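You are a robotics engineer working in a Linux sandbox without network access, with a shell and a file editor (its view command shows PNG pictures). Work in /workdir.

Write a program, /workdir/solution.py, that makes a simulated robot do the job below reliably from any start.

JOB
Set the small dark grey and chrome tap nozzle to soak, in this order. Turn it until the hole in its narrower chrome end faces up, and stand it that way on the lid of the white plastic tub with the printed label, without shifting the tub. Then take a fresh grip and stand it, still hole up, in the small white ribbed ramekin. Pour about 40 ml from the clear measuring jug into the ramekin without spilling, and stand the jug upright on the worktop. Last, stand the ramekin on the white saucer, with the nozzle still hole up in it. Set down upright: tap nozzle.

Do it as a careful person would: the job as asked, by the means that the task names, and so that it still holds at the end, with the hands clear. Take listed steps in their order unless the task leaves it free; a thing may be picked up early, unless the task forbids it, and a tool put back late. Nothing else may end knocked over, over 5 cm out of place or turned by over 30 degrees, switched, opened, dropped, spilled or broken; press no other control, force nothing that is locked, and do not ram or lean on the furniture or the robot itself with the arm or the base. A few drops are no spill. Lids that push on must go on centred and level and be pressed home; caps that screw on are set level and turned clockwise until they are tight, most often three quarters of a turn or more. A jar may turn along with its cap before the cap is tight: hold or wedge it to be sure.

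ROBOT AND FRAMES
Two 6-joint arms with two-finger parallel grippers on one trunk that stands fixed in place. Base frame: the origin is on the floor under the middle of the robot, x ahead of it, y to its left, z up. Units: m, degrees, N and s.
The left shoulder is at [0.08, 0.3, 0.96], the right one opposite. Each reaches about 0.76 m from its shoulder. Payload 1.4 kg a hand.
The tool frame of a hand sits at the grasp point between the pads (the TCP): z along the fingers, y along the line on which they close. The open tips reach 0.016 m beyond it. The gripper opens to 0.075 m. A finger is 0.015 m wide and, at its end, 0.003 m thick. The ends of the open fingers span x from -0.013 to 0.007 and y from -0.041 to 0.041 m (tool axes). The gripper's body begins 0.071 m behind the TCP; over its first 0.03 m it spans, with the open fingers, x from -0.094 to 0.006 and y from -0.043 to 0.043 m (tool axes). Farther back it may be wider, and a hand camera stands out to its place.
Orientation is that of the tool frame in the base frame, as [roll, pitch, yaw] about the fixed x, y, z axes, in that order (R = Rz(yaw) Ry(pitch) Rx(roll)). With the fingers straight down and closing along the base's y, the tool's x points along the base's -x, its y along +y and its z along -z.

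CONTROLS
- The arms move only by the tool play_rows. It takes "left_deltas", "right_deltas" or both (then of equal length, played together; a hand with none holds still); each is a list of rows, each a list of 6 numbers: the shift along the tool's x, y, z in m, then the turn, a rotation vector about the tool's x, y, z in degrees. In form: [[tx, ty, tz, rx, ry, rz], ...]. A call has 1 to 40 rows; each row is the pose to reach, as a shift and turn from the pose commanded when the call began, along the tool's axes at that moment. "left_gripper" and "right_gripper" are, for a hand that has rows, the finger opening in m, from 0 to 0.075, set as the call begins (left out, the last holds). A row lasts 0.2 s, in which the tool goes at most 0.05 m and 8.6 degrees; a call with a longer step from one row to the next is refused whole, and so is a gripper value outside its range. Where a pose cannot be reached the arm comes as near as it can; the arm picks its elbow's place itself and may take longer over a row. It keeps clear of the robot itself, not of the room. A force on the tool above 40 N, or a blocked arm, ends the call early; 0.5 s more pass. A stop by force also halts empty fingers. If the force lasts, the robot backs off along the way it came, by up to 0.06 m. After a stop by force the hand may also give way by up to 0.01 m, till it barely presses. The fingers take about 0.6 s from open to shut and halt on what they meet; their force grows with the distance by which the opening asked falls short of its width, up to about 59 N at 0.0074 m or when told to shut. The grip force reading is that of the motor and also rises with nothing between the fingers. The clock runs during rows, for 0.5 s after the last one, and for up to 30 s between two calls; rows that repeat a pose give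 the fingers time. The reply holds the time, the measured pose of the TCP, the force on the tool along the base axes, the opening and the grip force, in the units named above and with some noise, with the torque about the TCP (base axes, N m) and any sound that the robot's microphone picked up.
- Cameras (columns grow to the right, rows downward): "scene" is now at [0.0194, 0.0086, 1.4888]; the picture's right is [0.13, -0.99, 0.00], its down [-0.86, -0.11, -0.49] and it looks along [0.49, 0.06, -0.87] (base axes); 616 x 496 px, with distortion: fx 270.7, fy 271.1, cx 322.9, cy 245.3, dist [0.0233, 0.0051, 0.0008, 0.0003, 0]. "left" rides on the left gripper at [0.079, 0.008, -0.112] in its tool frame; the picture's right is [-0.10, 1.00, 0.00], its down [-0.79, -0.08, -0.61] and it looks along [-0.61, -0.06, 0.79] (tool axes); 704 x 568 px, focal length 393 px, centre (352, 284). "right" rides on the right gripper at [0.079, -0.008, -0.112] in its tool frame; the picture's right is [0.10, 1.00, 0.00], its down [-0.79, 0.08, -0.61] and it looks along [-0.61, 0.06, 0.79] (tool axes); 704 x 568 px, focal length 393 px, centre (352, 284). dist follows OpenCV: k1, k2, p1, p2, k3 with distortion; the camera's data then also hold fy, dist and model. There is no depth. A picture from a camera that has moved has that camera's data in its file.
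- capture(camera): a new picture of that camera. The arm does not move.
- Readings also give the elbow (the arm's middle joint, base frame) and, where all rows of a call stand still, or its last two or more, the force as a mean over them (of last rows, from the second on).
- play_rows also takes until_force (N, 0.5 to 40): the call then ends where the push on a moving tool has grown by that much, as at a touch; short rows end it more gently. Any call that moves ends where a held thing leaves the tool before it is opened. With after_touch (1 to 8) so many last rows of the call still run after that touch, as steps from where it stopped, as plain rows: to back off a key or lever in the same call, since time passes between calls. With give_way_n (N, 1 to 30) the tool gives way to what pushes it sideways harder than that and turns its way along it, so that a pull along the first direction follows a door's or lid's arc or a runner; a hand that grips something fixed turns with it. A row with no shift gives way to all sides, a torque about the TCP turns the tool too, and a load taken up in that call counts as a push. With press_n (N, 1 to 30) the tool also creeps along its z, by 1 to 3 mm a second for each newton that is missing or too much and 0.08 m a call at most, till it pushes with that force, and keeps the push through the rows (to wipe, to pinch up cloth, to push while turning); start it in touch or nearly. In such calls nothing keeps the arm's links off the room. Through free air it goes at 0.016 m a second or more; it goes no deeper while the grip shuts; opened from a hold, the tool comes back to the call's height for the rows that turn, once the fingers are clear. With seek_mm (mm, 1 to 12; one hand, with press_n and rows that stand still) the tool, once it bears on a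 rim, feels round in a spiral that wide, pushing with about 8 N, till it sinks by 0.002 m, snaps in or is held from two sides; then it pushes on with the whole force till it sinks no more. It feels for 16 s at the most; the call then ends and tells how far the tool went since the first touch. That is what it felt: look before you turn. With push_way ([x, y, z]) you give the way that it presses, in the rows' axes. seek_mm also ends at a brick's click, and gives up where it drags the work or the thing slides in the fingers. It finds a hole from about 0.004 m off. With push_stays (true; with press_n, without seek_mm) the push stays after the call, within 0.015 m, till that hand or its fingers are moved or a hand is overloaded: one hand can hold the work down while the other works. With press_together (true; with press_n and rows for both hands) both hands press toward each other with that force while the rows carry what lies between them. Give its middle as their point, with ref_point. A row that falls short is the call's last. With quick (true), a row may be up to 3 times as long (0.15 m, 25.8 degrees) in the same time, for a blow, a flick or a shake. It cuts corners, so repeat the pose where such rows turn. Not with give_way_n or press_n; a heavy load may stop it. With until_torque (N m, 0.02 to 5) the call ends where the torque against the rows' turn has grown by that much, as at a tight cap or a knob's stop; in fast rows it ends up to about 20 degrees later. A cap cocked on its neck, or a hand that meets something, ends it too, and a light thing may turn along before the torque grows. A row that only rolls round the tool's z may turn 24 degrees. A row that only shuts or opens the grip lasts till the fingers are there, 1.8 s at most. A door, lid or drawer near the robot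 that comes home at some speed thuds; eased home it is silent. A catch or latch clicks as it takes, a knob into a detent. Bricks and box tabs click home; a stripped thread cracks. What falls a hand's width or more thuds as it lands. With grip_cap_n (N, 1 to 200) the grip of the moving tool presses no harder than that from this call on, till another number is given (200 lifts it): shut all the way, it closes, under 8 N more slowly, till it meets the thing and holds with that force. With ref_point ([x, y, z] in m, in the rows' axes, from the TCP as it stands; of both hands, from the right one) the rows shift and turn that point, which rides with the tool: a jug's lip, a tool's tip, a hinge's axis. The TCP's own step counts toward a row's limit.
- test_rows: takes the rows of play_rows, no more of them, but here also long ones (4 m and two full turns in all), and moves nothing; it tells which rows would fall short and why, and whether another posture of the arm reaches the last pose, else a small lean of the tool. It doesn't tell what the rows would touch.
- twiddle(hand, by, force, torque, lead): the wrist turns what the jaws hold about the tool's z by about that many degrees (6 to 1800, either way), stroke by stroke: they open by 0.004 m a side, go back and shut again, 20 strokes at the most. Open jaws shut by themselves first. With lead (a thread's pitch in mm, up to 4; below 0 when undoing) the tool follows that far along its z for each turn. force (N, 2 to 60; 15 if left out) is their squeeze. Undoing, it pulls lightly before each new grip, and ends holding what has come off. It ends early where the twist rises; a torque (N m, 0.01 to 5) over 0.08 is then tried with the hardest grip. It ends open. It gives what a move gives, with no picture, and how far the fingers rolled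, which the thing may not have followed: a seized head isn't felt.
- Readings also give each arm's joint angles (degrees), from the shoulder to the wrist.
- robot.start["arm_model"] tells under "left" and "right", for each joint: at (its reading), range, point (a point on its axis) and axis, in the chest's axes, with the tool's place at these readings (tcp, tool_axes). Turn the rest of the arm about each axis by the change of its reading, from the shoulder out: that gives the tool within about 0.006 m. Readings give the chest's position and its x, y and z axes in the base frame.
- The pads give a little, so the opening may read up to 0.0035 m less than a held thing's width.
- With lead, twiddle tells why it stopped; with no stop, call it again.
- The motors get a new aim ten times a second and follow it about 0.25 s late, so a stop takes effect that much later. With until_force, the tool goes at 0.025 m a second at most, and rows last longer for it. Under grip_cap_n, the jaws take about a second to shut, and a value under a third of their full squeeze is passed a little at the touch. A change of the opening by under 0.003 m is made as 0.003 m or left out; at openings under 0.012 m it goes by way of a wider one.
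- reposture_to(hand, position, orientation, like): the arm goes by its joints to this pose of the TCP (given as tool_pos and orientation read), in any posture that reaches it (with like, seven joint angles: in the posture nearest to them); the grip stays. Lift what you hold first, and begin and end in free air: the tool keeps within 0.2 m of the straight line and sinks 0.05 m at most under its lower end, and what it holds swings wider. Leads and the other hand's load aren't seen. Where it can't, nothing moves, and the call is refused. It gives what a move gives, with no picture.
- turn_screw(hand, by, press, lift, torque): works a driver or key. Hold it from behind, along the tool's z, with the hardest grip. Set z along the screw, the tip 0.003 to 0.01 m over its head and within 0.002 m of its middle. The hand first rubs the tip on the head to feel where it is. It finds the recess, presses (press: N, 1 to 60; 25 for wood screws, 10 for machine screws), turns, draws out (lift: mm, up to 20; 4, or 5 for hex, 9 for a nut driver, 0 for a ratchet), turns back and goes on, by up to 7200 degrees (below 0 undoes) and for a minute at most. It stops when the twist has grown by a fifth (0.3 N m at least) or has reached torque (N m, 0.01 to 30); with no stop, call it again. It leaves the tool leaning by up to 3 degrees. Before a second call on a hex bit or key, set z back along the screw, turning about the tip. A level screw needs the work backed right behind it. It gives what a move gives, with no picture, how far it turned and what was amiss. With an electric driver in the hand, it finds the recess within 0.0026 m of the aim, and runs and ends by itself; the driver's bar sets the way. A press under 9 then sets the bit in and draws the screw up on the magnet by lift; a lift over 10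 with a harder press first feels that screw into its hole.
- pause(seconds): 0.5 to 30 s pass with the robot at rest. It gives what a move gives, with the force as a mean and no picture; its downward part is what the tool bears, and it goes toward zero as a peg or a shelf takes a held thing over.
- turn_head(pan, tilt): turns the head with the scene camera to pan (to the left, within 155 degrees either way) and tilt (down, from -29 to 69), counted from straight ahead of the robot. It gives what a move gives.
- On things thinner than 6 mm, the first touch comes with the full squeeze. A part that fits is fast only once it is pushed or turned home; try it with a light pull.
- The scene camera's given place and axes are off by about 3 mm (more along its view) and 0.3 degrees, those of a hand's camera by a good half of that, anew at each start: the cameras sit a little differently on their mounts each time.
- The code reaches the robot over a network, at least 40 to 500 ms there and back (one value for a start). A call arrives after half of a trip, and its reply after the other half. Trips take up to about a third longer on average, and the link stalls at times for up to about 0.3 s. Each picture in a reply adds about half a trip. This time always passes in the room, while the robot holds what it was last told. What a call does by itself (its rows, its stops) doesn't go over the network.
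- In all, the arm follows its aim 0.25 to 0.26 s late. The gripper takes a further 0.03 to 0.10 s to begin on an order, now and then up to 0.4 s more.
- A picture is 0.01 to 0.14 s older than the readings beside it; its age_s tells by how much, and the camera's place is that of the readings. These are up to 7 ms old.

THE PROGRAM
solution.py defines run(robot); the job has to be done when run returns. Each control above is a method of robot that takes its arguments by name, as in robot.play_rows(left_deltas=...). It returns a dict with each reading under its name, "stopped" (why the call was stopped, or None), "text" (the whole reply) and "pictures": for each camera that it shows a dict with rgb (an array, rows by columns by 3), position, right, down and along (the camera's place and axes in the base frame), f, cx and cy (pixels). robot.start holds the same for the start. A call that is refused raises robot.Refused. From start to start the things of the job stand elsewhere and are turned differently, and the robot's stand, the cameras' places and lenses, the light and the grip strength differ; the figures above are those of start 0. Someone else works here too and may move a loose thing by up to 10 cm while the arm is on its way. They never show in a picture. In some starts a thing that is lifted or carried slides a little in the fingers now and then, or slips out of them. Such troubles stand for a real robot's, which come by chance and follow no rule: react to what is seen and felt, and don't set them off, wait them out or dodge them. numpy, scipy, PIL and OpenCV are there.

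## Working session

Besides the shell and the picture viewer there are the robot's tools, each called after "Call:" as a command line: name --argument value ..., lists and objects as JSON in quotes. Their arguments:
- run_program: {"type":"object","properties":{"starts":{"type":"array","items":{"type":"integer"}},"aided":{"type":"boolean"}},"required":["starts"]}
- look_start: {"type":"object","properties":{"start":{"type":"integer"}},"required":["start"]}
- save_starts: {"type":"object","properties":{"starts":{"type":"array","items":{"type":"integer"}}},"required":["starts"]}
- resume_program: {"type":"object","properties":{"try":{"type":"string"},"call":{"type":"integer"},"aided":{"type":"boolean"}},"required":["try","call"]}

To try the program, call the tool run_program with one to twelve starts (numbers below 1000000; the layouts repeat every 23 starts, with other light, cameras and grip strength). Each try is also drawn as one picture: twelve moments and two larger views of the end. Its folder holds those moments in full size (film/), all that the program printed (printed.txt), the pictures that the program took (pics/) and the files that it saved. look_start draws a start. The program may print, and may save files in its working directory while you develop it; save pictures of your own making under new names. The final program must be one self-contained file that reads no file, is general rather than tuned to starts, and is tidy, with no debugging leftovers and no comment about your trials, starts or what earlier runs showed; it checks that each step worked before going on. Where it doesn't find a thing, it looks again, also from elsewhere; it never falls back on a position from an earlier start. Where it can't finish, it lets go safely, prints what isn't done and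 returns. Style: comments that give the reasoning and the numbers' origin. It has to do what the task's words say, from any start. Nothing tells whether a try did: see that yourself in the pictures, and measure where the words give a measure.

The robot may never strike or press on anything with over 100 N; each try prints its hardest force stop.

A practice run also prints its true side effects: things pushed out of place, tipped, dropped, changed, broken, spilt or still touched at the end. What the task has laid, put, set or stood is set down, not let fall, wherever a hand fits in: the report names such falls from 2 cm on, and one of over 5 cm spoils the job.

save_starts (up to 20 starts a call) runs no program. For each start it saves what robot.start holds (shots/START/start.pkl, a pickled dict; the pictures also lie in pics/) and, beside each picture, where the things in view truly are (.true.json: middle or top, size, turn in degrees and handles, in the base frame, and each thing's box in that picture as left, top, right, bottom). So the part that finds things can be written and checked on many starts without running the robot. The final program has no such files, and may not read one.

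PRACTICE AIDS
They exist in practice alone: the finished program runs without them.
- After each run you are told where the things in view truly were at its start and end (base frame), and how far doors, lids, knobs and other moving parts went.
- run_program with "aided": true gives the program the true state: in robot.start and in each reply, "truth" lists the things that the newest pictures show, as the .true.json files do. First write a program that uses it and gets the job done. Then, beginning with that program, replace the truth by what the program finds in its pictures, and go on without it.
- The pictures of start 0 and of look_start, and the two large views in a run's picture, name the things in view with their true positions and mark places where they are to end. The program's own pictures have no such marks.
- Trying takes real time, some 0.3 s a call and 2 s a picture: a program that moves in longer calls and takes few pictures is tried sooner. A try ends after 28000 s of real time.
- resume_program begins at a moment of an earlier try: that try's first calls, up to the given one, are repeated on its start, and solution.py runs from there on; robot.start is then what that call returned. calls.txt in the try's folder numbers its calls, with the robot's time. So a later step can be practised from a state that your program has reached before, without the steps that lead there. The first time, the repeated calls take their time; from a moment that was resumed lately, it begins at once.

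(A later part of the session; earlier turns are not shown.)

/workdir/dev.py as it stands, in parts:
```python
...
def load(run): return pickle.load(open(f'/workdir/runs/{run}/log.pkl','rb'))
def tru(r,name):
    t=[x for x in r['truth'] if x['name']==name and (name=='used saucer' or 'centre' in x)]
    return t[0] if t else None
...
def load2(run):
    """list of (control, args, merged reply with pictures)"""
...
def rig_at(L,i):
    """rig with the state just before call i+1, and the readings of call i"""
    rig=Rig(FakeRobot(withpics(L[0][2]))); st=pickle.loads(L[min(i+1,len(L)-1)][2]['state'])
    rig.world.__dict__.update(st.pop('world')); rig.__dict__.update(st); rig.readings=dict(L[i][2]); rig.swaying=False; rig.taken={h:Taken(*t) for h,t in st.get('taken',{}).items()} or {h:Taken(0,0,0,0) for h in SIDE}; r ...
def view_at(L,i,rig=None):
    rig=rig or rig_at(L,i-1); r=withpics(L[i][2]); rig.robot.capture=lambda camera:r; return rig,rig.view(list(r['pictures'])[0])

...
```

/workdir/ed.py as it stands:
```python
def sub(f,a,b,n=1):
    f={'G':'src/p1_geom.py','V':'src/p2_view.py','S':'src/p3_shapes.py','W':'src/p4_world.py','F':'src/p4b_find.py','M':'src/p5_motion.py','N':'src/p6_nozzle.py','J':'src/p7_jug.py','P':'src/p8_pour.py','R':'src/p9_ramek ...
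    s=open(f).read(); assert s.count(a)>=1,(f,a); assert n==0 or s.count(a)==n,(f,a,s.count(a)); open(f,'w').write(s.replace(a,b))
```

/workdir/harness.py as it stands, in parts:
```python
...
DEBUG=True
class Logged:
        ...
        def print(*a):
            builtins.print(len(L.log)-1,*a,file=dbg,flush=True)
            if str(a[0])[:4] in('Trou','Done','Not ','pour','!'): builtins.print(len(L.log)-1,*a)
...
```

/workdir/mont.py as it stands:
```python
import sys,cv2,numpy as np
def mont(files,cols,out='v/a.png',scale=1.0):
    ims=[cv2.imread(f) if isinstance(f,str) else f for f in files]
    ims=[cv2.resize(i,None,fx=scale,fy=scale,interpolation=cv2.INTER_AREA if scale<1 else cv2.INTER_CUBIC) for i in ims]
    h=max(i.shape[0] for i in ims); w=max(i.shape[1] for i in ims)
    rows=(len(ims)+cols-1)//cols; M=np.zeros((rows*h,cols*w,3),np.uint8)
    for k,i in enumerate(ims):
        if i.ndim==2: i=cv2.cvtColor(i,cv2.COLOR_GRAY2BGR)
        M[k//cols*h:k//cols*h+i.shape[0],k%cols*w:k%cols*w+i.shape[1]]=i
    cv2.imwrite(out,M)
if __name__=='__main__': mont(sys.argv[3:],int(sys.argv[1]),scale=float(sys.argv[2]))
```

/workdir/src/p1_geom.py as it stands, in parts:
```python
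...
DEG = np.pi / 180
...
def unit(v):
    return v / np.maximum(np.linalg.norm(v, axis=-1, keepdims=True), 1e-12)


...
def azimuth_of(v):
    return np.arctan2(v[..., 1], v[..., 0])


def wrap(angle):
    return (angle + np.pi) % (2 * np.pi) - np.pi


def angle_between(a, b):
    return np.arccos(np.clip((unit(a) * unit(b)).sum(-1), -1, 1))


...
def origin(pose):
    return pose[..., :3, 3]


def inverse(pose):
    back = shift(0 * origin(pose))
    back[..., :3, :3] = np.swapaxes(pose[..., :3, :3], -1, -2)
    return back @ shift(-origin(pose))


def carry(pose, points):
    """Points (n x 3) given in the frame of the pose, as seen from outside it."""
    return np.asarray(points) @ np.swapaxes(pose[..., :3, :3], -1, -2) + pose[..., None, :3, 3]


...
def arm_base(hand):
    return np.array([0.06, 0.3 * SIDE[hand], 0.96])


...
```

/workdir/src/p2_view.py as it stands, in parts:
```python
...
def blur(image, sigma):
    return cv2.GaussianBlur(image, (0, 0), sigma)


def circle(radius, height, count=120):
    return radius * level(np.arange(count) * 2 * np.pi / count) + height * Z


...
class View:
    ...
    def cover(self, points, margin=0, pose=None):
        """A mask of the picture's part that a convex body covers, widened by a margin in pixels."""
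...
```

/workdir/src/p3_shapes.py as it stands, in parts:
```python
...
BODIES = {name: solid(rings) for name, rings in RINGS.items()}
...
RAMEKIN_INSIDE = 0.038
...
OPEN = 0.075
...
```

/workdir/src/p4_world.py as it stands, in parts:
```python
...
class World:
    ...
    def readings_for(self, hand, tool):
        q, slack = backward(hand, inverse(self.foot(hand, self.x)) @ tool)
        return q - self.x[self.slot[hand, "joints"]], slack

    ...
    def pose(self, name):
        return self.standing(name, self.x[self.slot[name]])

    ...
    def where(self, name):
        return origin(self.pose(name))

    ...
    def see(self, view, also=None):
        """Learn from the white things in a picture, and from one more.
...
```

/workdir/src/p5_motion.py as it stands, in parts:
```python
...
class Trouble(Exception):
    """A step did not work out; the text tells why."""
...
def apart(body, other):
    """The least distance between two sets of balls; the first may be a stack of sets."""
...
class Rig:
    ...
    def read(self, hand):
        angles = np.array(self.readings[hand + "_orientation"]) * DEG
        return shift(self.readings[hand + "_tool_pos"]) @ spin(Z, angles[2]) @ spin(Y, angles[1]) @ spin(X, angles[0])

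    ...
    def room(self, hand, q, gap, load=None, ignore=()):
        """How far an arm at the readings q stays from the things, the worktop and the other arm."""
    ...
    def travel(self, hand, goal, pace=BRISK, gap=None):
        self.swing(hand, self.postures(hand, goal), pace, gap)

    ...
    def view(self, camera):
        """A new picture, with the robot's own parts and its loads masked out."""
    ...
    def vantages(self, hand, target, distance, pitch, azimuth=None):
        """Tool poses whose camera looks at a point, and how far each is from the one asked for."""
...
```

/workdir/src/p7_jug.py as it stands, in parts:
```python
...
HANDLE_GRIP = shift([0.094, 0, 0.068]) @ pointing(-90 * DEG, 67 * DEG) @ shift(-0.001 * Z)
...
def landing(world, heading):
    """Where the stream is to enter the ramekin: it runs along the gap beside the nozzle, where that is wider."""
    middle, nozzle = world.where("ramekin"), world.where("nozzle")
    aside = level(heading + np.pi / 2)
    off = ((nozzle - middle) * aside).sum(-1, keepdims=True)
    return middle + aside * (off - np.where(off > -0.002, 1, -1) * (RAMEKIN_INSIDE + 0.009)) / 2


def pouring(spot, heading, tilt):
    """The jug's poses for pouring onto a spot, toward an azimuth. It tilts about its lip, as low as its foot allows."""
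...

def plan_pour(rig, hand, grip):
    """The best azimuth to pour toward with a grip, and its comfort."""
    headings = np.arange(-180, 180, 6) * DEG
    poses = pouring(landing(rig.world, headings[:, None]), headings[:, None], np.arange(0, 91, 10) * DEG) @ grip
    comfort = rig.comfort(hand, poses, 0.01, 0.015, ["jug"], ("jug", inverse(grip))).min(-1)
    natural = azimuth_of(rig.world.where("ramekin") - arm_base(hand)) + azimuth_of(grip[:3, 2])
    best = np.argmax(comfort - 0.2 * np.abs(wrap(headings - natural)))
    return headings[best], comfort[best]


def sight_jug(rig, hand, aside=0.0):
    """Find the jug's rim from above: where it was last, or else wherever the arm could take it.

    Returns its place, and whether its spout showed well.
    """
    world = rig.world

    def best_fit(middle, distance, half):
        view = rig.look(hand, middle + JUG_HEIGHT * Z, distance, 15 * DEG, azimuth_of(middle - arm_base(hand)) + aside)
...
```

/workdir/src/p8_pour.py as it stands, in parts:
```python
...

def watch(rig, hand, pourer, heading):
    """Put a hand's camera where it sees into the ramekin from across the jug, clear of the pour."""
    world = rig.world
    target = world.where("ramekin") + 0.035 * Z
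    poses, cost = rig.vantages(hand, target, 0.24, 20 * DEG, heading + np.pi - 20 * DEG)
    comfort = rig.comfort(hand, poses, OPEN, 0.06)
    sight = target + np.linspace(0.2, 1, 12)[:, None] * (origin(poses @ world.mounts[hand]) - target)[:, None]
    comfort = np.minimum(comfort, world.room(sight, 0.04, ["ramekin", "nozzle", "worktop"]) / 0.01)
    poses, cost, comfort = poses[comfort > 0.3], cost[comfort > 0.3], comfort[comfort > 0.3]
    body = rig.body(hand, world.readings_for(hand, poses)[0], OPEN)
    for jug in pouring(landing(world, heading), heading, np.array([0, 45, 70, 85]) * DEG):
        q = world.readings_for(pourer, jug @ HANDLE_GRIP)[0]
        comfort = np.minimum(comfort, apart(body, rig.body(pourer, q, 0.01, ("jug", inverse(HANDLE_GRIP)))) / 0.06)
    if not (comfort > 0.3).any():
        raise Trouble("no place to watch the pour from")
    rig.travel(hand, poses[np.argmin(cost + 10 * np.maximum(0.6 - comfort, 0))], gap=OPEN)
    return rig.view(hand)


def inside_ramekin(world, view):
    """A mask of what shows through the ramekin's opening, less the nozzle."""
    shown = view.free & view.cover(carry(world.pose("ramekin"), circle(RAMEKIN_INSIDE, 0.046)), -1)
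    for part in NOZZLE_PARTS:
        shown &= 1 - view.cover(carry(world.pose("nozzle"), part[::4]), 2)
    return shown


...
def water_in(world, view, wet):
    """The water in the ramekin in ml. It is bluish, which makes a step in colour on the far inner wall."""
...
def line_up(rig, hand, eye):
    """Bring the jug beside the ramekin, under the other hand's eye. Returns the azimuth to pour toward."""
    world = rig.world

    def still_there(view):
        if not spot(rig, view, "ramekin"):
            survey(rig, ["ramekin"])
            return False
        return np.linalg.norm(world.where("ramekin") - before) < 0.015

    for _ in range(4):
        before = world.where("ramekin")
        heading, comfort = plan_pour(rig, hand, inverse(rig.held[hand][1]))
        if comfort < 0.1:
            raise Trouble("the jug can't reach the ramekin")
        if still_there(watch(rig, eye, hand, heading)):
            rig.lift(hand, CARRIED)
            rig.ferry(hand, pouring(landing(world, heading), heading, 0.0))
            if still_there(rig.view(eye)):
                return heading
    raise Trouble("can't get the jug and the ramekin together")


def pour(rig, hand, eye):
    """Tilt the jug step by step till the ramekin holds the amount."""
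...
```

```bash
cd /workdir && cat t80.py t51.py dev.py tv.py t56.py | head -150; python t80.py 030; grep -n -A40 ' dry' runs/030_start131/dbg.txt | head -70
```

```text
import re,glob,sys
for d in sorted(sum([glob.glob('runs/'+a+'*') for a in sys.argv[1:]],[])):
    s=''
    for l in open(d+'/dbg.txt'):
        m=re.search(r't([\d.]+) tilt ([\d.]+) ([\d.]+) ml',l)
        if m and float(m[3])>0: s+=f' {float(m[1])%100:.0f}s/{m[2]}:{float(m[3]):.0f}'
        m=re.search(r'(halt|volume) ([\d.]+)',l)
        if m: s+=f' {m[1][0].upper()}{float(m[2]):.0f}'
    print(d[-3:],s)
from dev import *
ims=[]
for a in sys.argv[2:]:
  run,idx=a.split(':'); L,_=load2(glob.glob(f'runs/*_start{run}')[-1][5:] if '_' not in run else run)
  for i in map(int,idx.split(',')):
    rig,v=view_at(L,i); W=rig.world; W.see(v); c=W.where('ramekin')+.045*Z
    pts=[v.project(carry(rig.load('left'),[LIP]))] if 'left' in rig.held else []
    im=crop(v,v.project(c[None])[0],int(.065/pixel_size(v,c)),400,.7,pts); cv2.putText(im,f'{run[-3:]}:{i}',(8,28),0,.8,(0,255,0),2); ims.append(im)
mont(ims,int(sys.argv[1]))
import glob,pickle,json,sys,time
for f in sorted(glob.glob('/workdir/src/p*.py')): exec(compile(open(f).read(),f,'exec'))
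from mont import mont
np.set_printoptions(precision=4,suppress=True,linewidth=170)
def draw(im,uv,col=(0,255,0),s=1,off=(0,0),r=1):
    for u,v in np.reshape(uv,(-1,2))-off:
        if abs(u)<5000 and abs(v)<5000: cv2.circle(im,(int(round((u+.5)*s-.5)),int(round((v+.5)*s-.5))),r,col,-1)
def bgr(v,g=1): return (255*(v.rgb[...,::-1]/255.)**g).astype(np.uint8).copy()
def load(run): return pickle.load(open(f'/workdir/runs/{run}/log.pkl','rb'))
def tru(r,name):
    t=[x for x in r['truth'] if x['name']==name and (name=='used saucer' or 'centre' in x)]
    return t[0] if t else None
def crop(v,uv,half,size,g=1,pts=(),flip=True):
    c=np.round(uv).astype(int); im=cv2.copyMakeBorder(bgr(v,g),400,400,400,400,0); c=np.clip(c,-200,800); x,y=c-half
    im=cv2.resize(im[y+400:y+400+2*half,x+400:x+400+2*half],(size,size),interpolation=cv2.INTER_CUBIC)
    for p,col in zip(pts,[(0,255,0),(0,0,255),(255,255,0),(255,0,255)]*3): draw(im,p,col,size/(2*half),(x,y))
    return im[::-1,::-1].copy() if flip and v.camera!='scene' else im
NAMES={'bowl':'noodle bowl','tub':'tub lid','ramekin':'ramekin','saucer':'used saucer','jug':'measuring jug','nozzle':'tap nozzle'}
def tpos(r,n):
    t=tru(r,NAMES[n]) or (tru(r,'saucer') if n=='saucer' else None)
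    return None if t is None else np.array(t.get('centre') or t['top'])
def readq(r,h): return np.array(r[h+'_joint angles'])[JOINTS]*DEG
def mkworld(r):
    return World({h:inverse(forward(h,readq(r,h))[0])@View(h,r['pictures'][h]).given for h in SIDE})
def mkview(W,r,mask=True):
    h=list(r['pictures'])[0]; v=View(h,r['pictures'][h])
    if h!='scene':
        v.q=readq(r,h); v.gap=r[h+'_finger_gap']
        if mask:
            for p in hand_parts(v.gap): v.free&=1-v.cover(p,5,W.mount(h))
    v.pose=W.camera(v,W.x)
    return v
def shot(st): return pickle.load(open(f'/workdir/shots/{st}/start.pkl','rb'))
def shot_truth(st):
    T=json.load(open(glob.glob(f"/workdir/shots/{st}/**/*scene.true.json",recursive=True)[0])); return {'truth':T if isinstance(T,list) else T.get('things',T)}
def true_world(st):
    W=mkworld(shot(st)); T=shot_truth(st)
    for n in RINGS:
        p=tpos(T,n)
        if p is None: p=tpos(T,'nozzle')-[.005,-.002,0]
        W.put(n,p[:2])
    j=tru(T,'measuring jug'); yaw=j['yaw']*DEG; W.put('jug',np.r_[(np.array(j['centre'])-.0145*level(np.array(yaw)))[:2],yaw]); return W
def load2(run):
    """list of (control, args, merged reply with pictures)"""
    import os
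    log,notes=pickle.load(open(f'/workdir/runs/{run}/log.pkl','rb')); fs=sorted((f for f in os.listdir(f'/workdir/runs/{run}/pics') if f.endswith('.png')),key=lambda f:int(f.split('_')[0]))
    by={c:[f for f in fs if f.endswith(c+'.png')] for c in('left','right','scene')}
    for _,_,r in log[::-1]:
        for c,p in (r.get('pictures') or {}).items(): p['file']=f'/workdir/runs/{run}/pics/'+by[c].pop() if by[c] else None
    for c,p in log[0][2]['pictures'].items(): p['file']=p['file'] or '/workdir/start0/pics/000_%s.png'%c
    out=[];m={}
    for name,kw,r in log:
        m={**{k:v for k,v in m.items() if 'out of reach' not in k},**r,'pictures':r.get('pictures') or {}}; out.append((name,kw,m))
    return out,notes
def withpics(r):
    return {**r,'pictures':{c:{**p,'rgb':cv2.imread(p['file'])[...,::-1]} for c,p in r['pictures'].items()}}
def jugpose(t):
    return shift(t['centre'])@spin(Z,t['yaw']*DEG)@spin(Y,-t['tilt']*DEG)@shift([-.0145,0,-.0725])

class FakeRobot:
    def __init__(s,start): s.start=start
def rig_at(L,i):
    """rig with the state just before call i+1, and the readings of call i"""
    rig=Rig(FakeRobot(withpics(L[0][2]))); st=pickle.loads(L[min(i+1,len(L)-1)][2]['state'])
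    rig.world.__dict__.update(st.pop('world')); rig.__dict__.update(st); rig.readings=dict(L[i][2]); rig.swaying=False; rig.taken={h:Taken(*t) for h,t in st.get('taken',{}).items()} or {h:Taken(0,0,0,0) for h in SIDE}; return rig
def view_at(L,i,rig=None):
    rig=rig or rig_at(L,i-1); r=withpics(L[i][2]); rig.robot.capture=lambda camera:r; return rig,rig.view(list(r['pictures'])[0])

SHOW=JUGERR=lambda *a:''
from dev import *
# tv.py cols scale run:idx[:also] ...  overlay of traces, green = on an edge
ims=[]
for a in sys.argv[3:]:
    run,i,*also=a.split(':'); i=int(i); L,_=load2(run); rig,v=view_at(L,i); W=rig.world; also=also[0] if also and also[0] in W.floor else None
    r=W.see(v,also); names=[n for n in W.floor if (n in RINGS or n==also) and W.in_view(v,n)]; z=np.concatenate([np.zeros(6)]+[W.x[W.slot[n]] for n in names])
    im=bgr(v,.75); im[v.free==0]=im[v.free==0]*.7+[40,0,0]; s=float(sys.argv[2]); im=cv2.resize(im,None,fx=s,fy=s,interpolation=cv2.INTER_CUBIC); out={}
    for t in W.traces(v,names,z):
        if not len(t.normals): continue
        uv=t.pixels(z); off,st=v.edges(uv,t.normals,4,t.kind); ok=(st>t.contrast)&(abs(off)<t.within); out[t.name]=(len(ok),int(ok.sum()))
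        draw(im,uv[ok],(0,200,0),s); draw(im,uv[~ok&(st>t.contrast)],(0,0,255),s); draw(im,uv[st<=t.contrast],(255,0,255),s)
    print(a,r,out); im=im if v.camera=='scene' else im[::-1,::-1].copy(); cv2.putText(im,str(i),(8,28),0,1,(0,255,0),2); ims.append(im)
mont(ims,int(sys.argv[1]))
# crops about the true nozzle: t56.py cols half run:idx ...
from dev import *
ims=[]; C={}
for a in sys.argv[3:]:
    run,i=a.split(':'); i=int(i); L=C.setdefault(run,None) or load2(run)[0]; C[run]=L
    rig,v=view_at(L,i); W=rig.world; W.see(v); t=np.array(tru(L[i][2],'tap nozzle')['centre'])
    pts=[]
    if 'right' in rig.held and rig.held['right'][0]=='nozzle':
        r2=rig_at(L,i); pts=[v.project(carry(r.load('right'),outline_of('nozzle',v,r.load('right'))[0])) for r in (rig,r2)]
    im=crop(v,v.project([t])[0],int(sys.argv[2]),380,.7,pts); cv2.putText(im,a[-7:],(4,18),0,.6,(0,255,0),2); ims.append(im)
mont(ims,int(sys.argv[1]))
126  77s/66.0:3 80s/66.5:10 83s/67.0:13 86s/67.5:22 88s/67.8:41 H45 V46 V49
127  40s/66.5:2 42s/67.0:11 45s/67.5:19 47s/67.9:29 49s/67.9:33 52s/67.9:42 H45 V44 V39
128  51s/68.0:1 53s/68.5:11 56s/69.0:19 58s/69.5:30 61s/69.5:35 H40 V41 V41
129  40s/70.0:1 43s/70.5:3 44s/71.0:8 46s/71.5:14 48s/72.0:23 50s/72.1:28 51s/72.2:36 H38 V42 V43 V42 V37
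130  80s/68.5:1 83s/69.0:8 85s/69.5:14 88s/70.0:24 91s/70.3:32 H39 V41 V47
131  H68 V71 V69
132  73s/69.5:1 75s/70.0:1 77s/70.5:10 79s/71.0:19 82s/71.5:25 84s/71.7:32 86s/71.7:37 H41 V42 V36
133  33s/71.5:17 36s/72.0:25 38s/72.1:32 H38 V39
134  48s/66.5:1 50s/67.0:8 52s/67.5:13 54s/68.0:21 56s/68.3:30 57s/68.3:39 H44 V43 V38
135  48s/67.0:1 50s/67.5:8 52s/68.0:19 55s/68.5:25 57s/68.8:29 59s/69.0:35 H40 V39 V36
35:110    dry (np.float64(29.750000000000018), np.float64(0.0071976610257372476), array([], dtype=float64)) jug true-est [ 1.  0. -2.] tilt 49 est 47.9
36-112    slid [ 0.9939 -3.2235  5.0415]
37-159    halt 67.96800000000007
38-159    end jug true-est [-4. -2.  3.] tilt 68 est 66.2
39-165    press [0.9496 0.4462 0.0897] 1.1
40-167 stood [0.4863 0.2663 0.8501] 0.31686157429395745 jug:[0.475, 0.279, 0.923] y107 t0
41-172   jug [0.481  0.2683 1.856 ] 0.8916666666666667 0.8 jug:[0.475, 0.279, 0.922] y107 t0
42-173 poured 67.96800000000007 jug:[0.475, 0.279, 0.922] y107 t0
43-179 nozzle ramekin [0.5107 0.1118 0.858 ] [(np.float64(1.0), array([0.5122, 0.1155, 0.0175])), (np.float64(0.63), array([ 0.4985,  0.1   , -3.0821]))] nozzle:[0.509, 0.113, 0.887] y-50 t0
44-179 volume 70.84800000000008 (np.float64(30.25000000000002), np.float64(0.10678126763685633), array([30.25]))
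45-179 ramekin right -1 p57 turn 0 take 1.00 put 0.93 short 0.0 cost 162 top 0.109 room 0.014 ease 9.8
46-179 ramekin right 1 p57 turn 15 take 1.00 put 1.00 short 0.0 cost 161 top 0.109 room 0.015 ease 12.3
47-184   at [-0.6797  0.5143 -1.2341] [ 0.3213 -0.0578 -0.0316] [0.5107 0.1118 0.85  ] ramekin:[0.508, 0.109, 0.873] y105 t0
48-185 gap 0.0074 ramekin:[0.511, 0.11, 0.873] y103 t1
49-191   hold ramekin [-0.0039 -0.214   0.7422] [2.3958 1.1718 0.0013] 0.72
50-191    slid [ 0.4047 -1.0505  1.6699]
51-198    press [-1.1508 -0.7495 -0.1743] 0.1
52-200 stood [0.6741 0.0017 0.8558] 0.22868080401653493 ramekin:[0.675, 0.0, 0.881] y118 t3
53-200    withdraw 3 [8 8 8 8 8] [-6.25 -2.    1.    4.    4.  ]
54-201 left ramekin:[0.675, 0.0, 0.881] y118 t3 saucer:[0.673, 0.001, 0.86] y-15 t0 nozzle:[0.673, 0.004, 0.895] y-36 t3
55-204 nozzle ramekin [0.6787 0.003  0.864 ] [(np.float64(0.9), array([0.6771, 0.0072, 0.0055])), (np.float64(0.56), array([ 0.6665, -0.0078, -3.1728]))] nozzle:[0.673, 0.004, 0.895] y-36 t3
56-204 volume 68.92800000000008 (np.float64(29.750000000000018), np.float64(0.11507042392655523), array([29.75])) [3.6402 0.5002 6.    ]
57-205 Done.
```

```bash
cd /workdir && cat > t82.py <<'E'
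from dev import *
import dev
run=sys.argv[1]; L,_=load2(run); a,b=int(sys.argv[2]),int(sys.argv[3]); prev=None
for i in range(a,b):
    if L[i][0]!='capture': continue
    rig,v=view_at(L,i); W=rig.world; s=W.see(v,'nozzle')
    st=None
    if prev is not None:
        change = np.log((blur(v.grey, 1) + 5) / (blur(prev.grey, 1) + 5))
        floor = inside_ramekin(W, v) & v.cover(carry(W.pose("ramekin"), circle(RAMEKIN_INSIDE, 0.012)))
        exposure = np.median(change[v.cover(carry(W.pose("ramekin"), BODIES["ramekin"][::4])) > floor])
        st=floor.sum(),round(np.sum(np.abs(change[floor > 0] - exposure) > 0.15)/floor.sum(),3)
    w=water_in(W,v,True); t=tru(L[i][2],'measuring jug')
    print(i,round(L[i][2]['time'],1),s,st,round(w,1),np.round(v.debug[0],2),np.round(v.debug[1],3),v.debug[2],t and t['tilt'],round(angle_between(rig.load('left')[:3,2],Z)/DEG,1)); prev=v
E
python t82.py 030_start131 110 160; python t51.py 4 131:110,140,144,146,148,150,152,154,156,158
```

```text
110 261.6 {'tub': True, 'ramekin': True, 'nozzle': True} None 0.0 29.75 0.007 [] 49 47.9
112 267.9 {'tub': True, 'ramekin': True, 'nozzle': True} (np.uint64(0), np.float64(nan)) 0.0 27.0 0.005 [] 51 49.1
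114 270.5 {'tub': True, 'ramekin': True, 'nozzle': True} (np.uint64(0), np.float64(nan)) 0.0 30.25 0.001 [] 51 49.7
116 272.3 {'tub': True, 'ramekin': True, 'nozzle': True} (np.uint64(0), np.float64(nan)) 0.0 32.0 0.004 [] 53 51.3
118 273.9 {'tub': True, 'ramekin': True, 'nozzle': True} (np.uint64(0), np.float64(nan)) 0.0 29.25 0.008 [] 54 52.1
120 276.1 {'tub': True, 'ramekin': True, 'nozzle': True} (np.uint64(0), np.float64(nan)) 0.0 29.0 0.01 [] 54 53.1
122 277.5 {'tub': True, 'ramekin': True, 'nozzle': True} (np.uint64(0), np.float64(nan)) 0.0 25.5 0.005 [] 55 54.1
124 278.9 {'tub': True, 'ramekin': True, 'nozzle': True} (np.uint64(0), np.float64(nan)) 0.0 26.5 0.007 [] 56 54.6
126 280.4 {'tub': True, 'ramekin': True, 'nozzle': True} (np.uint64(0), np.float64(nan)) 0.0 25.75 0.002 [] 57 56.0
128 281.8 {'tub': True, 'ramekin': True, 'nozzle': True} (np.uint64(0), np.float64(nan)) 0.0 24.25 0.003 [] 58 56.9
130 283.5 {'tub': True, 'ramekin': True, 'nozzle': True} (np.uint64(0), np.float64(nan)) 0.0 29.25 0.005 [] 59 58.0
132 284.9 {'tub': True, 'ramekin': True, 'nozzle': True} (np.uint64(0), np.float64(nan)) 0.0 29.75 0.008 [] 61 59.2
134 286.7 {'tub': True, 'ramekin': True, 'nozzle': True} (np.uint64(0), np.float64(nan)) 0.0 26.0 0.011 [] 61 60.0
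136 288.3 {'tub': True, 'ramekin': True, 'nozzle': True} (np.uint64(0), np.float64(nan)) 0.0 25.5 0.014 [] 62 60.9
138 290.8 {'tub': True, 'ramekin': True, 'nozzle': True} (np.uint64(0), np.float64(nan)) 0.0 29.5 0.007 [] 64 62.3
140 293.4 {'tub': True, 'ramekin': True, 'nozzle': True} (np.uint64(0), np.float64(nan)) 0.0 27.0 0.003 [] 64 62.8
142 295.7 {'tub': True, 'ramekin': True, 'nozzle': True} (np.uint64(0), np.float64(nan)) 0.0 31.0 0.003 [] 65 64.0
144 297.3 {'tub': True, 'ramekin': True, 'nozzle': True} (np.uint64(0), np.float64(nan)) 0.0 26.25 0.004 [] 66 65.0
146 299.6 {'tub': True, 'ramekin': True, 'nozzle': True} (np.uint64(0), np.float64(nan)) 0.0 12.0 0.0 [] 67 66.0
148 301.8 {'tub': True, 'ramekin': True, 'nozzle': True} (np.uint64(0), np.float64(nan)) 0.0 28.0 0.006 [] 68 66.9
150 303.6 {'tub': True, 'ramekin': True, 'nozzle': True} (np.uint64(0), np.float64(nan)) 0.0 31.5 0.004 [] 70 68.2
152 305.9 {'tub': True, 'ramekin': True, 'nozzle': True} (np.uint64(0), np.float64(nan)) 0.0 31.75 0.002 [] 70 68.8
154 308.0 {'tub': True, 'ramekin': True, 'nozzle': True} (np.uint64(0), np.float64(nan)) 46.8 24.0 0.026 [24.] 71 69.9
156 310.3 {'tub': True, 'ramekin': True, 'nozzle': True} (np.uint64(0), np.float64(nan)) 54.5 26.0 0.101 [26.] 72 71.1
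159 314.2 {'tub': True, 'ramekin': True, 'nozzle': True} (np.uint64(0), np.float64(nan)) 68.0 29.5 0.112 [29.5] 68 66.2/workdir/t82.py:12: RuntimeWarning: invalid value encountered in divide
  st=floor.sum(),round(np.sum(np.abs(change[floor > 0] - exposure) > 0.15)/floor.sum(),3)
Traceback (most recent call last):
  File "/workdir/t51.py", line 6, in <module>
    rig,v=view_at(L,i); W=rig.world; W.see(v); c=W.where('ramekin')+.045*Z
          ~~~~~~~^^^^^
  File "/workdir/dev.py", line 67, in view_at
    rig=rig or rig_at(L,i-1); r=withpics(L[i][2]); rig.robot.capture=lambda camera:r; return rig,rig.view(list(r['pictures'])[0])
                                                                                                          ~~~~~~~~~~~~~~~~~~~^^^
IndexError: list index out of range
```

View /workdir/v/a.png

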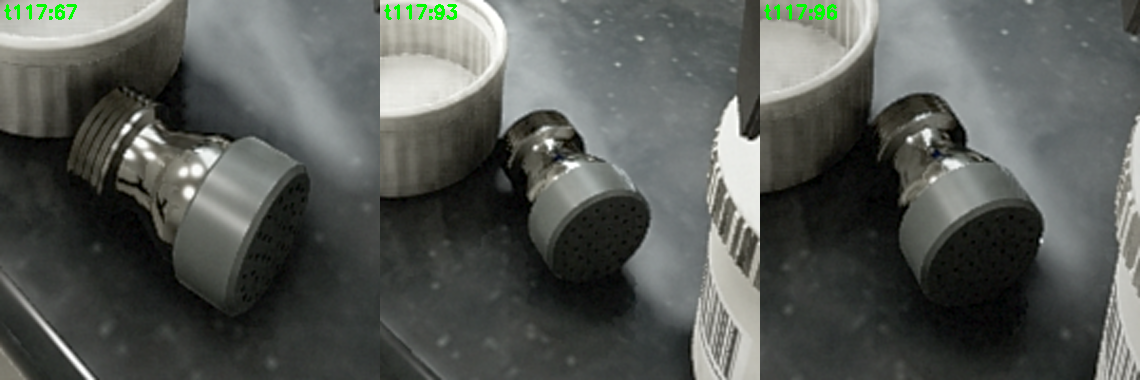

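```bash
cd /workdir && python t51.py 4 131:110,146,148,150,152,154,156,159 && cat > t83.py <<'E'
from dev import *
# elevation of the watch view and floor pixels, for all runs
for d in sorted(sum([glob.glob('runs/'+a+'*') for a in sys.argv[1:]],[])):
    idx=[int(l.split()[0]) for l in open(d+'/dbg.txt') if ' dry ' in l]
    L,_=load2(d[5:])
    for i in idx:
        rig,v=view_at(L,i); W=rig.world; W.see(v,'nozzle')
        floor = inside_ramekin(W, v) & v.cover(carry(W.pose("ramekin"), circle(RAMEKIN_INSIDE, 0.012)))
        s=origin(v.pose)-W.where('ramekin')-.035*Z
        print(d[5:],i,'elev',round(np.arcsin(unit(s)[2])/DEG),'dist',round(np.linalg.norm(s),2),'az',round(azimuth_of(s)/DEG),'floor',floor.sum(),W.where('ramekin'))
E
python t83.py 025 030
```

```text
025_start118 152 elev 41 dist 0.32 az -119 floor 475 [0.4382 0.131  0.85  ]
025_start119 131 elev 35 dist 0.32 az -128 floor 179 [0.5447 0.1137 0.85  ]
025_start120 154 elev 35 dist 0.32 az -107 floor 184 [0.5463 0.0649 0.85  ]
025_start121 111 elev 47 dist 0.38 az -141 floor 486 [0.4538 0.0649 0.85  ]
025_start122 133 elev 46 dist 0.38 az -141 floor 479 [ 0.4506 -0.044   0.85  ]
025_start123 108 elev 46 dist 0.38 az -146 floor 462 [ 0.4284 -0.0075  0.85  ]
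025_start124 136 elev 33 dist 0.32 az -146 floor 119 [0.4841 0.0271 0.85  ]
025_start125 133 elev 40 dist 0.38 az -155 floor 270 [0.429  0.0667 0.85  ]
030_start126 135 elev 47 dist 0.38 az -140 floor 540 [0.4145 0.0747 0.85  ]
030_start127 132 elev 46 dist 0.38 az -140 floor 447 [0.4527 0.0724 0.85  ]
030_start128 113 elev 35 dist 0.32 az -134 floor 174 [0.5489 0.0626 0.85  ]
030_start129 136 elev 34 dist 0.32 az -140 floor 131 [0.485  0.0317 0.85  ]
030_start130 131 elev 46 dist 0.38 az -146 floor 490 [0.4569 0.0264 0.85  ]
030_start131 110 elev 23 dist 0.38 az -152 floor 0 [0.5105 0.1118 0.85  ]
030_start132 144 elev 47 dist 0.38 az -147 floor 527 [0.4182 0.04   0.85  ]
030_start133 112 elev 40 dist 0.32 az -119 floor 377 [0.4917 0.0953 0.85  ]
030_start134 137 elev 41 dist 0.32 az -126 floor 442 [0.52   0.0454 0.85  ]
030_start135 135 elev 47 dist 0.38 az -146 floor 495 [0.4408 0.0219 0.85  ]
```

View /workdir/v/a.png

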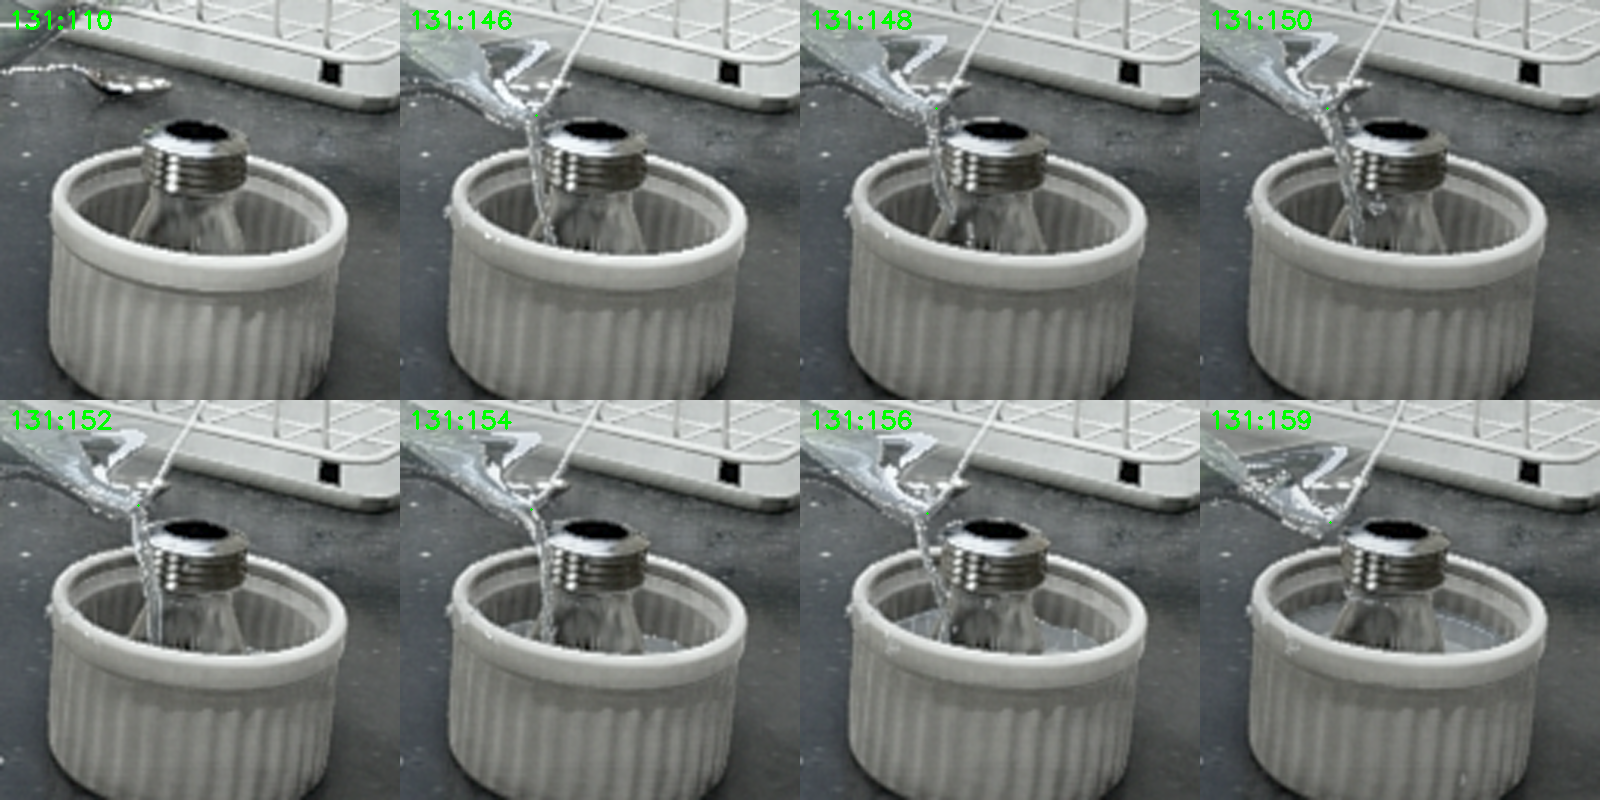

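```bash
cd /workdir && cat > t84.py <<'E'
from dev import *
run=sys.argv[1]; L,_=load2(run); i=int(sys.argv[2]); rig=rig_at(L,i); world=rig.world; hand='right'; pourer='left'
print({n:world.where(n) for n in world.floor}, rig.held.keys())
heading,c=plan_pour(rig,'left',inverse(rig.held['left'][1])); print('heading',heading/DEG,c)
target = world.where("ramekin") + 0.035 * Z
poses, cost = rig.vantages(hand, target, 0.24, 20 * DEG, heading + np.pi - 20 * DEG)
ease=world.ease(hand,poses)/DEG
comfort = rig.comfort(hand, poses, OPEN, 0.06)
eye=origin(poses @ world.mounts[hand])-target
sight = target + np.linspace(0.2, 1, 12)[:, None] * eye[:, None]
sr=world.room(sight, 0.04, ["ramekin", "nozzle", "worktop"]) / 0.01
body = rig.body(hand, world.readings_for(hand, poses)[0], OPEN); ap=9
for jug in pouring(landing(world, heading), heading, np.array([0, 45, 70, 85]) * DEG):
    q = world.readings_for(pourer, jug @ HANDLE_GRIP)[0]
    ap = np.minimum(ap, apart(body, rig.body(pourer, q, 0.01, ("jug", inverse(HANDLE_GRIP)))) / 0.06)
tot=np.minimum(np.minimum(comfort,sr),ap)
for k in np.argsort(cost):
    if ease[k]>2 and (tot[k]>-.5): print(f"az {azimuth_of(eye[k])/DEG:.0f} el {np.arcsin(unit(eye[k])[2])/DEG:.0f} d {np.linalg.norm(eye[k]):.2f} cost {cost[k]:.2f} ease {ease[k]:.0f} comf {comfort[k]:.2f} sight {sr[k]:.2f} apart {ap[k]:.2f}")
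E
sed -n 25,36p runs/030_start131/dbg.txt; sed -n 92,104p runs/030_start131/calls.txt | cut -c1-100; python t84.py 030_start131 96 | head -60
```

```text
76 left nozzle:[0.509, 0.113, 0.887] y-50 t0 ramekin:[0.508, 0.109, 0.873] y105 t0
79 nozzle ramekin [0.5104 0.1118 0.858 ] [(np.float64(1.0), array([ 0.5118,  0.1155, -0.0043])), (np.float64(0.62), array([0.5241, 0.1214, 1.5927]))] nozzle:[0.509, 0.113, 0.887] y-50 t0
82 nozzle ramekin [0.5104 0.1118 0.858 ] [(np.float64(0.95), array([ 0.5115,  0.1153, -0.0138])), (np.float64(0.6), array([0.5092, 0.0926, 0.3065]))] nozzle:[0.509, 0.113, 0.887] y-50 t0
86   jug [0.4851 0.266  1.8536] 0.8916666666666667 1.0 jug:[0.479, 0.277, 0.922] y107 t0
89   jug [0.4854 0.2657 1.8736] 0.9583333333333334 0.9333333333333333 jug:[0.479, 0.277, 0.922] y107 t0
92   confirm jug left {} [0. 0.]
96   at [ 0.3825 -0.4995  0.0821] [-0.0982  0.1177  0.149 ] [0.4853 0.2659 0.85  ] jug:[0.479, 0.277, 0.922] y107 t0
97 gap 0.0095 jug:[0.48, 0.275, 0.923] y106 t0
109   hold jug [ 0.4141 -3.4788  0.8884] [-1.0018  2.113   0.7995] 0.51
109   hold wide [6.8173 1.3876 4.8178] [ 0.8714 -4.253  -1.0787] 0.54
110    dry (np.float64(29.750000000000018), np.float64(0.0071976610257372476), array([], dtype=float64)) jug true-est [ 1.  0. -2.] tilt 49 est 47.9
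112    slid [ 0.9939 -3.2235  5.0415]
92 220.0 s capture
93 220.2 s capture
94 223.0 s play_rows
95 225.8 s play_rows
96 227.0 s play_rows
97 228.2 s play_rows
98 235.8 s play_rows
99 237.1 s pause
100 237.2 s capture
101 242.3 s play_rows
102 243.5 s play_rows
103 244.7 s play_rows
104 254.0 s play_rows
{'bowl': array([ 0.5526, -0.198 ,  0.85  ]), 'saucer': array([0.675 , 0.0025, 0.85  ]), 'tub': array([ 0.4595, -0.0253,  0.85  ]), 'ramekin': array([0.5105, 0.1118, 0.85  ]), 'jug': array([0.4853, 0.2659, 0.85  ]), 'nozzle': array([0.5118, 0.1154, 0.858 ])} dict_keys([])Traceback (most recent call last):
  File "/workdir/t84.py", line 4, in <module>
    heading,c=plan_pour(rig,'left',inverse(rig.held['left'][1])); print('heading',heading/DEG,c)
                                           ~~~~~~~~^^^^^^^^
KeyError: 'left'
```

```bash
cd /workdir && python t84.py 030_start131 97 | head -70
```

```text
{'bowl': array([ 0.5526, -0.198 ,  0.85  ]), 'saucer': array([0.675 , 0.0025, 0.85  ]), 'tub': array([ 0.4595, -0.0253,  0.85  ]), 'ramekin': array([0.5105, 0.1118, 0.85  ]), 'nozzle': array([0.5118, 0.1154, 0.858 ])} dict_keys(['left'])
heading -102.0 0.6420097112655639
az -152 el 41 d 0.28 cost 0.47 ease 12 comf 0.79 sight 1.35 apart -0.31
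az -152 el 35 d 0.24 cost 0.47 ease 37 comf 0.62 sight 1.05 apart -0.39
az -167 el 35 d 0.24 cost 0.55 ease 15 comf 0.78 sight 3.40 apart -0.44
az -152 el 41 d 0.32 cost 0.57 ease 19 comf 1.00 sight 1.34 apart -0.24
az -152 el 35 d 0.28 cost 0.57 ease 41 comf 0.76 sight 1.04 apart -0.19
az -152 el 29 d 0.24 cost 0.58 ease 57 comf 0.49 sight 0.90 apart -0.39
az -167 el 29 d 0.24 cost 0.65 ease 46 comf 0.73 sight 3.40 apart -0.37
az -152 el 35 d 0.32 cost 0.67 ease 39 comf 1.00 sight 1.11 apart -0.12
az -152 el 29 d 0.28 cost 0.68 ease 56 comf 0.58 sight 0.90 apart -0.24
az -152 el 23 d 0.24 cost 0.68 ease 71 comf 0.37 sight 0.90 apart -0.27
az -152 el 41 d 0.38 cost 0.72 ease 16 comf 1.00 sight 1.45 apart 0.15
az -167 el 23 d 0.24 cost 0.76 ease 58 comf 0.69 sight 3.40 apart -0.42
az -152 el 29 d 0.32 cost 0.78 ease 53 comf 0.93 sight 0.92 apart -0.10
az -152 el 23 d 0.28 cost 0.78 ease 70 comf 0.43 sight 0.90 apart -0.09
az -152 el 17 d 0.24 cost 0.79 ease 70 comf 0.26 sight 0.90 apart -0.12
az -152 el 35 d 0.38 cost 0.82 ease 33 comf 1.00 sight 1.10 apart 0.25
az -167 el 29 d 0.32 cost 0.85 ease 41 comf 1.00 sight 3.40 apart -0.50
az -167 el 23 d 0.28 cost 0.86 ease 56 comf 0.85 sight 3.40 apart -0.50
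az -167 el 17 d 0.24 cost 0.86 ease 54 comf 0.67 sight 3.40 apart -0.29
az -152 el 23 d 0.32 cost 0.88 ease 67 comf 0.75 sight 0.90 apart -0.05
az -152 el 17 d 0.28 cost 0.89 ease 66 comf 0.31 sight 0.90 apart -0.15
az -167 el 35 d 0.38 cost 0.90 ease 19 comf 1.00 sight 3.40 apart -0.41
az -152 el 29 d 0.38 cost 0.93 ease 48 comf 1.00 sight 0.91 apart 0.43
az -167 el 17 d 0.28 cost 0.96 ease 51 comf 0.83 sight 3.40 apart -0.49
az -152 el 17 d 0.32 cost 0.99 ease 60 comf 0.63 sight 0.90 apart 0.19
az -167 el 29 d 0.38 cost 1.00 ease 34 comf 1.00 sight 3.50 apart -0.16
az -152 el 23 d 0.38 cost 1.03 ease 61 comf 1.00 sight 1.00 apart 0.69
az -167 el 17 d 0.32 cost 1.06 ease 48 comf 1.00 sight 3.40 apart -0.34
az -167 el 23 d 0.38 cost 1.11 ease 46 comf 1.00 sight 3.50 apart 0.12
az -152 el 17 d 0.38 cost 1.14 ease 53 comf 1.00 sight 1.00 apart 1.02
az 178 el 17 d 0.32 cost 1.14 ease 37 comf 1.00 sight 5.20 apart -0.44
az 178 el 23 d 0.38 cost 1.19 ease 16 comf 1.00 sight 5.30 apart -0.46
az -167 el 17 d 0.38 cost 1.21 ease 43 comf 1.00 sight 3.40 apart 0.14
```

```bash
cd /workdir && grep -n "plan_pour\|watch(" src/*.py && cat > m1.py <<'E'
from ed import sub
s=open('src/p7_jug.py').read()
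a=s.index('def plan_pour'); b=s.index('def sight_jug')
open('src/p7_jug.py','w').write(s[:a]+s[b:])
s=open('src/p8_pour.py').read()
a=s.index('def watch'); b=s.index('def inside_ramekin')
new='''def plan_watch(rig, hand, pourer, heading):
    """A pose in which a hand's camera sees into the ramekin from across the jug, clear of the pour. Also its cost."""
    world = rig.world
    target = world.where("ramekin") + 0.035 * Z
    poses, cost = rig.vantages(hand, target, 0.24, 20 * DEG, heading + np.pi - 20 * DEG)
    sight = origin(poses @ world.mounts[hand]) - target
    parts = np.linspace(0.2, 1, 12)
    clear = world.room(target + parts[:, None] * sight[:, None], 0.05 * (1 - parts), ["ramekin", "nozzle", "worktop"])
    comfort = np.minimum(rig.comfort(hand, poses, OPEN, 0.06), clear / 0.01)
    able = (comfort > 0.3) & (angle_between(sight, Z) < 57 * DEG)  # from lower down the near rim hides the floor
    poses, cost, comfort = poses[able], cost[able], comfort[able]
    body = rig.body(hand, world.readings_for(hand, poses)[0], OPEN)
    for jug in pouring(landing(world, heading), heading, np.array([0, 45, 70, 85]) * DEG):
        q = world.readings_for(pourer, jug @ HANDLE_GRIP)[0]
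        comfort = np.minimum(comfort, apart(body, rig.body(pourer, q, 0.01, ("jug", inverse(HANDLE_GRIP)))) / 0.06)
    if not (comfort > 0.3).any():
        return None, np.inf
    cost = np.where(comfort > 0.3, cost + 10 * np.maximum(0.6 - comfort, 0), np.inf)
    return poses[cost.argmin()], cost.min()


def plan_pour(rig, hand, eye):
    """The azimuth to pour toward, and the pose in which the other hand is to watch."""
    world, (_, hold) = rig.world, rig.held[hand]
    headings = np.arange(-180, 180, 6) * DEG
    jugs = pouring(landing(world, headings[:, None]), headings[:, None], np.arange(0, 91, 10) * DEG)
    comfort = rig.comfort(hand, jugs @ inverse(hold), 0.01, 0.015, load=("jug", hold)).min(-1)
    natural = azimuth_of(world.where("ramekin") - arm_base(hand)) + azimuth_of(inverse(hold)[:3, 2])
    merit = comfort - 0.2 * np.abs(wrap(headings - natural))
    best = -np.inf, None, None
    for k in np.flatnonzero(comfort > 0.1):
        pose, cost = plan_watch(rig, eye, hand, headings[k])
        if DEBUG > 1: print(f'   {headings[k] / DEG:.0f} comfort {comfort[k]:.2f} merit {merit[k]:.2f} cost {cost:.2f}')
        if merit[k] - 0.4 * cost > best[0]:
            best = merit[k] - 0.4 * cost, headings[k], pose
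    if best[1] is None:
        raise Trouble("the jug can't reach the ramekin where the other hand could watch")
    return best[1:]


'''
open('src/p8_pour.py','w').write(s[:a]+new+s[b:])
sub('P','''        heading, comfort = plan_pour(rig, hand, inverse(rig.held[hand][1]))
        if comfort < 0.1:
            raise Trouble("the jug can't reach the ramekin")
        if still_there(watch(rig, eye, hand, heading)):
''','''        heading, vantage = plan_pour(rig, hand, eye)
        rig.travel(eye, vantage, gap=OPEN)
        if still_there(rig.view(eye)):
''')
E
python m1.py && cat > t85.py <<'E'
from dev import *
import dev
for d in sorted(sum([glob.glob('runs/'+a+'*') for a in sys.argv[1:]],[])):
    L,_=load2(d[5:]); idx=[int(l.split()[0]) for l in open(d+'/dbg.txt') if l.split()[1]=='gap' and .009<float(l.split()[2])<.012 and 'jug' in l]
    for i in idx[:1]:
        rig=rig_at(L,i); W=rig.world; t=time.time(); heading,pose=plan_pour(rig,'left','right'); s=origin(pose@W.mounts['right'])-W.where('ramekin')-.035*Z
        jugs=pouring(landing(W,heading),heading,np.arange(0,91,10)*DEG); c=rig.comfort('left',jugs@HANDLE_GRIP,.01,.015,load=rig.held['left']).min()
        print(d[5:],f'heading {heading/DEG:.0f} comf {c:.2f} elev',round(np.arcsin(unit(s)[2])/DEG),'dist',round(np.linalg.norm(s),2),'az',round(azimuth_of(s)/DEG),'rel',round(wrap(azimuth_of(s)-heading)/DEG),round(plan_watch(rig,'right','left',heading)[1],2),W.where('ramekin'),round(time.time()-t,1))
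E
python t85.py 025 030
```

```text
src/p7_jug.py:41:def plan_pour(rig, hand, grip):
src/p8_pour.py:6:def watch(rig, hand, pourer, heading):
src/p8_pour.py:73:        heading, comfort = plan_pour(rig, hand, inverse(rig.held[hand][1]))
src/p8_pour.py:76:        if still_there(watch(rig, eye, hand, heading)):
025_start118 heading -114 comf 0.51 elev 41 dist 0.32 az -119 rel -5 0.49 [0.4381 0.131  0.85  ] 9.6
025_start119 heading -108 comf 0.41 elev 35 dist 0.32 az -128 rel -20 0.51 [0.5447 0.1137 0.85  ] 5.4
025_start120 heading -114 comf 0.56 elev 41 dist 0.32 az -119 rel -5 0.49 [0.5463 0.0649 0.85  ] 6.1
025_start121 heading -120 comf 0.44 elev 47 dist 0.38 az -140 rel -20 0.45 [0.4536 0.0649 0.85  ] 15.2
025_start122 heading -120 comf 0.41 elev 47 dist 0.38 az -140 rel -20 0.45 [ 0.4506 -0.044   0.85  ] 18.4
025_start123 heading -126 comf 0.38 elev 47 dist 0.38 az -146 rel -20 0.45 [ 0.4284 -0.0075  0.85  ] 14.4
025_start124 heading -126 comf 0.47 elev 41 dist 0.32 az -131 rel -5 0.49 [0.4841 0.0271 0.85  ] 4.4
025_start125 heading -126 comf 0.47 elev 47 dist 0.38 az -146 rel -20 0.45 [0.429  0.0667 0.85  ] 6.9
030_start126 heading -120 comf 0.71 elev 47 dist 0.38 az -140 rel -20 0.45 [0.4144 0.0746 0.85  ] 10.3
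030_start127 heading -120 comf 0.62 elev 47 dist 0.38 az -140 rel -20 0.45 [0.4526 0.0723 0.85  ] 7.1
030_start128 heading -114 comf 0.69 elev 35 dist 0.32 az -134 rel -20 0.51 [0.5489 0.0626 0.85  ] 3.5
030_start129 heading -120 comf 0.65 elev 35 dist 0.32 az -140 rel -20 0.51 [0.485  0.0317 0.85  ] 8.3
030_start130 heading -126 comf 0.71 elev 47 dist 0.38 az -146 rel -20 0.45 [0.457  0.0264 0.85  ] 12.1
030_start131 heading -126 comf 0.56 elev 35 dist 0.32 az -146 rel -20 0.51 [0.5105 0.1118 0.85  ] 5.2
030_start132 heading -126 comf 0.77 elev 47 dist 0.38 az -146 rel -20 0.45 [0.4181 0.0399 0.85  ] 16.1
030_start133 heading -114 comf 0.69 elev 41 dist 0.32 az -119 rel -5 0.49 [0.4917 0.0953 0.85  ] 5.1
030_start134 heading -120 comf 0.62 elev 41 dist 0.32 az -125 rel -5 0.49 [0.52   0.0454 0.85  ] 4.6
030_start135 heading -126 comf 0.68 elev 47 dist 0.38 az -146 rel -20 0.45 [0.4408 0.0219 0.85  ] 11.5
```

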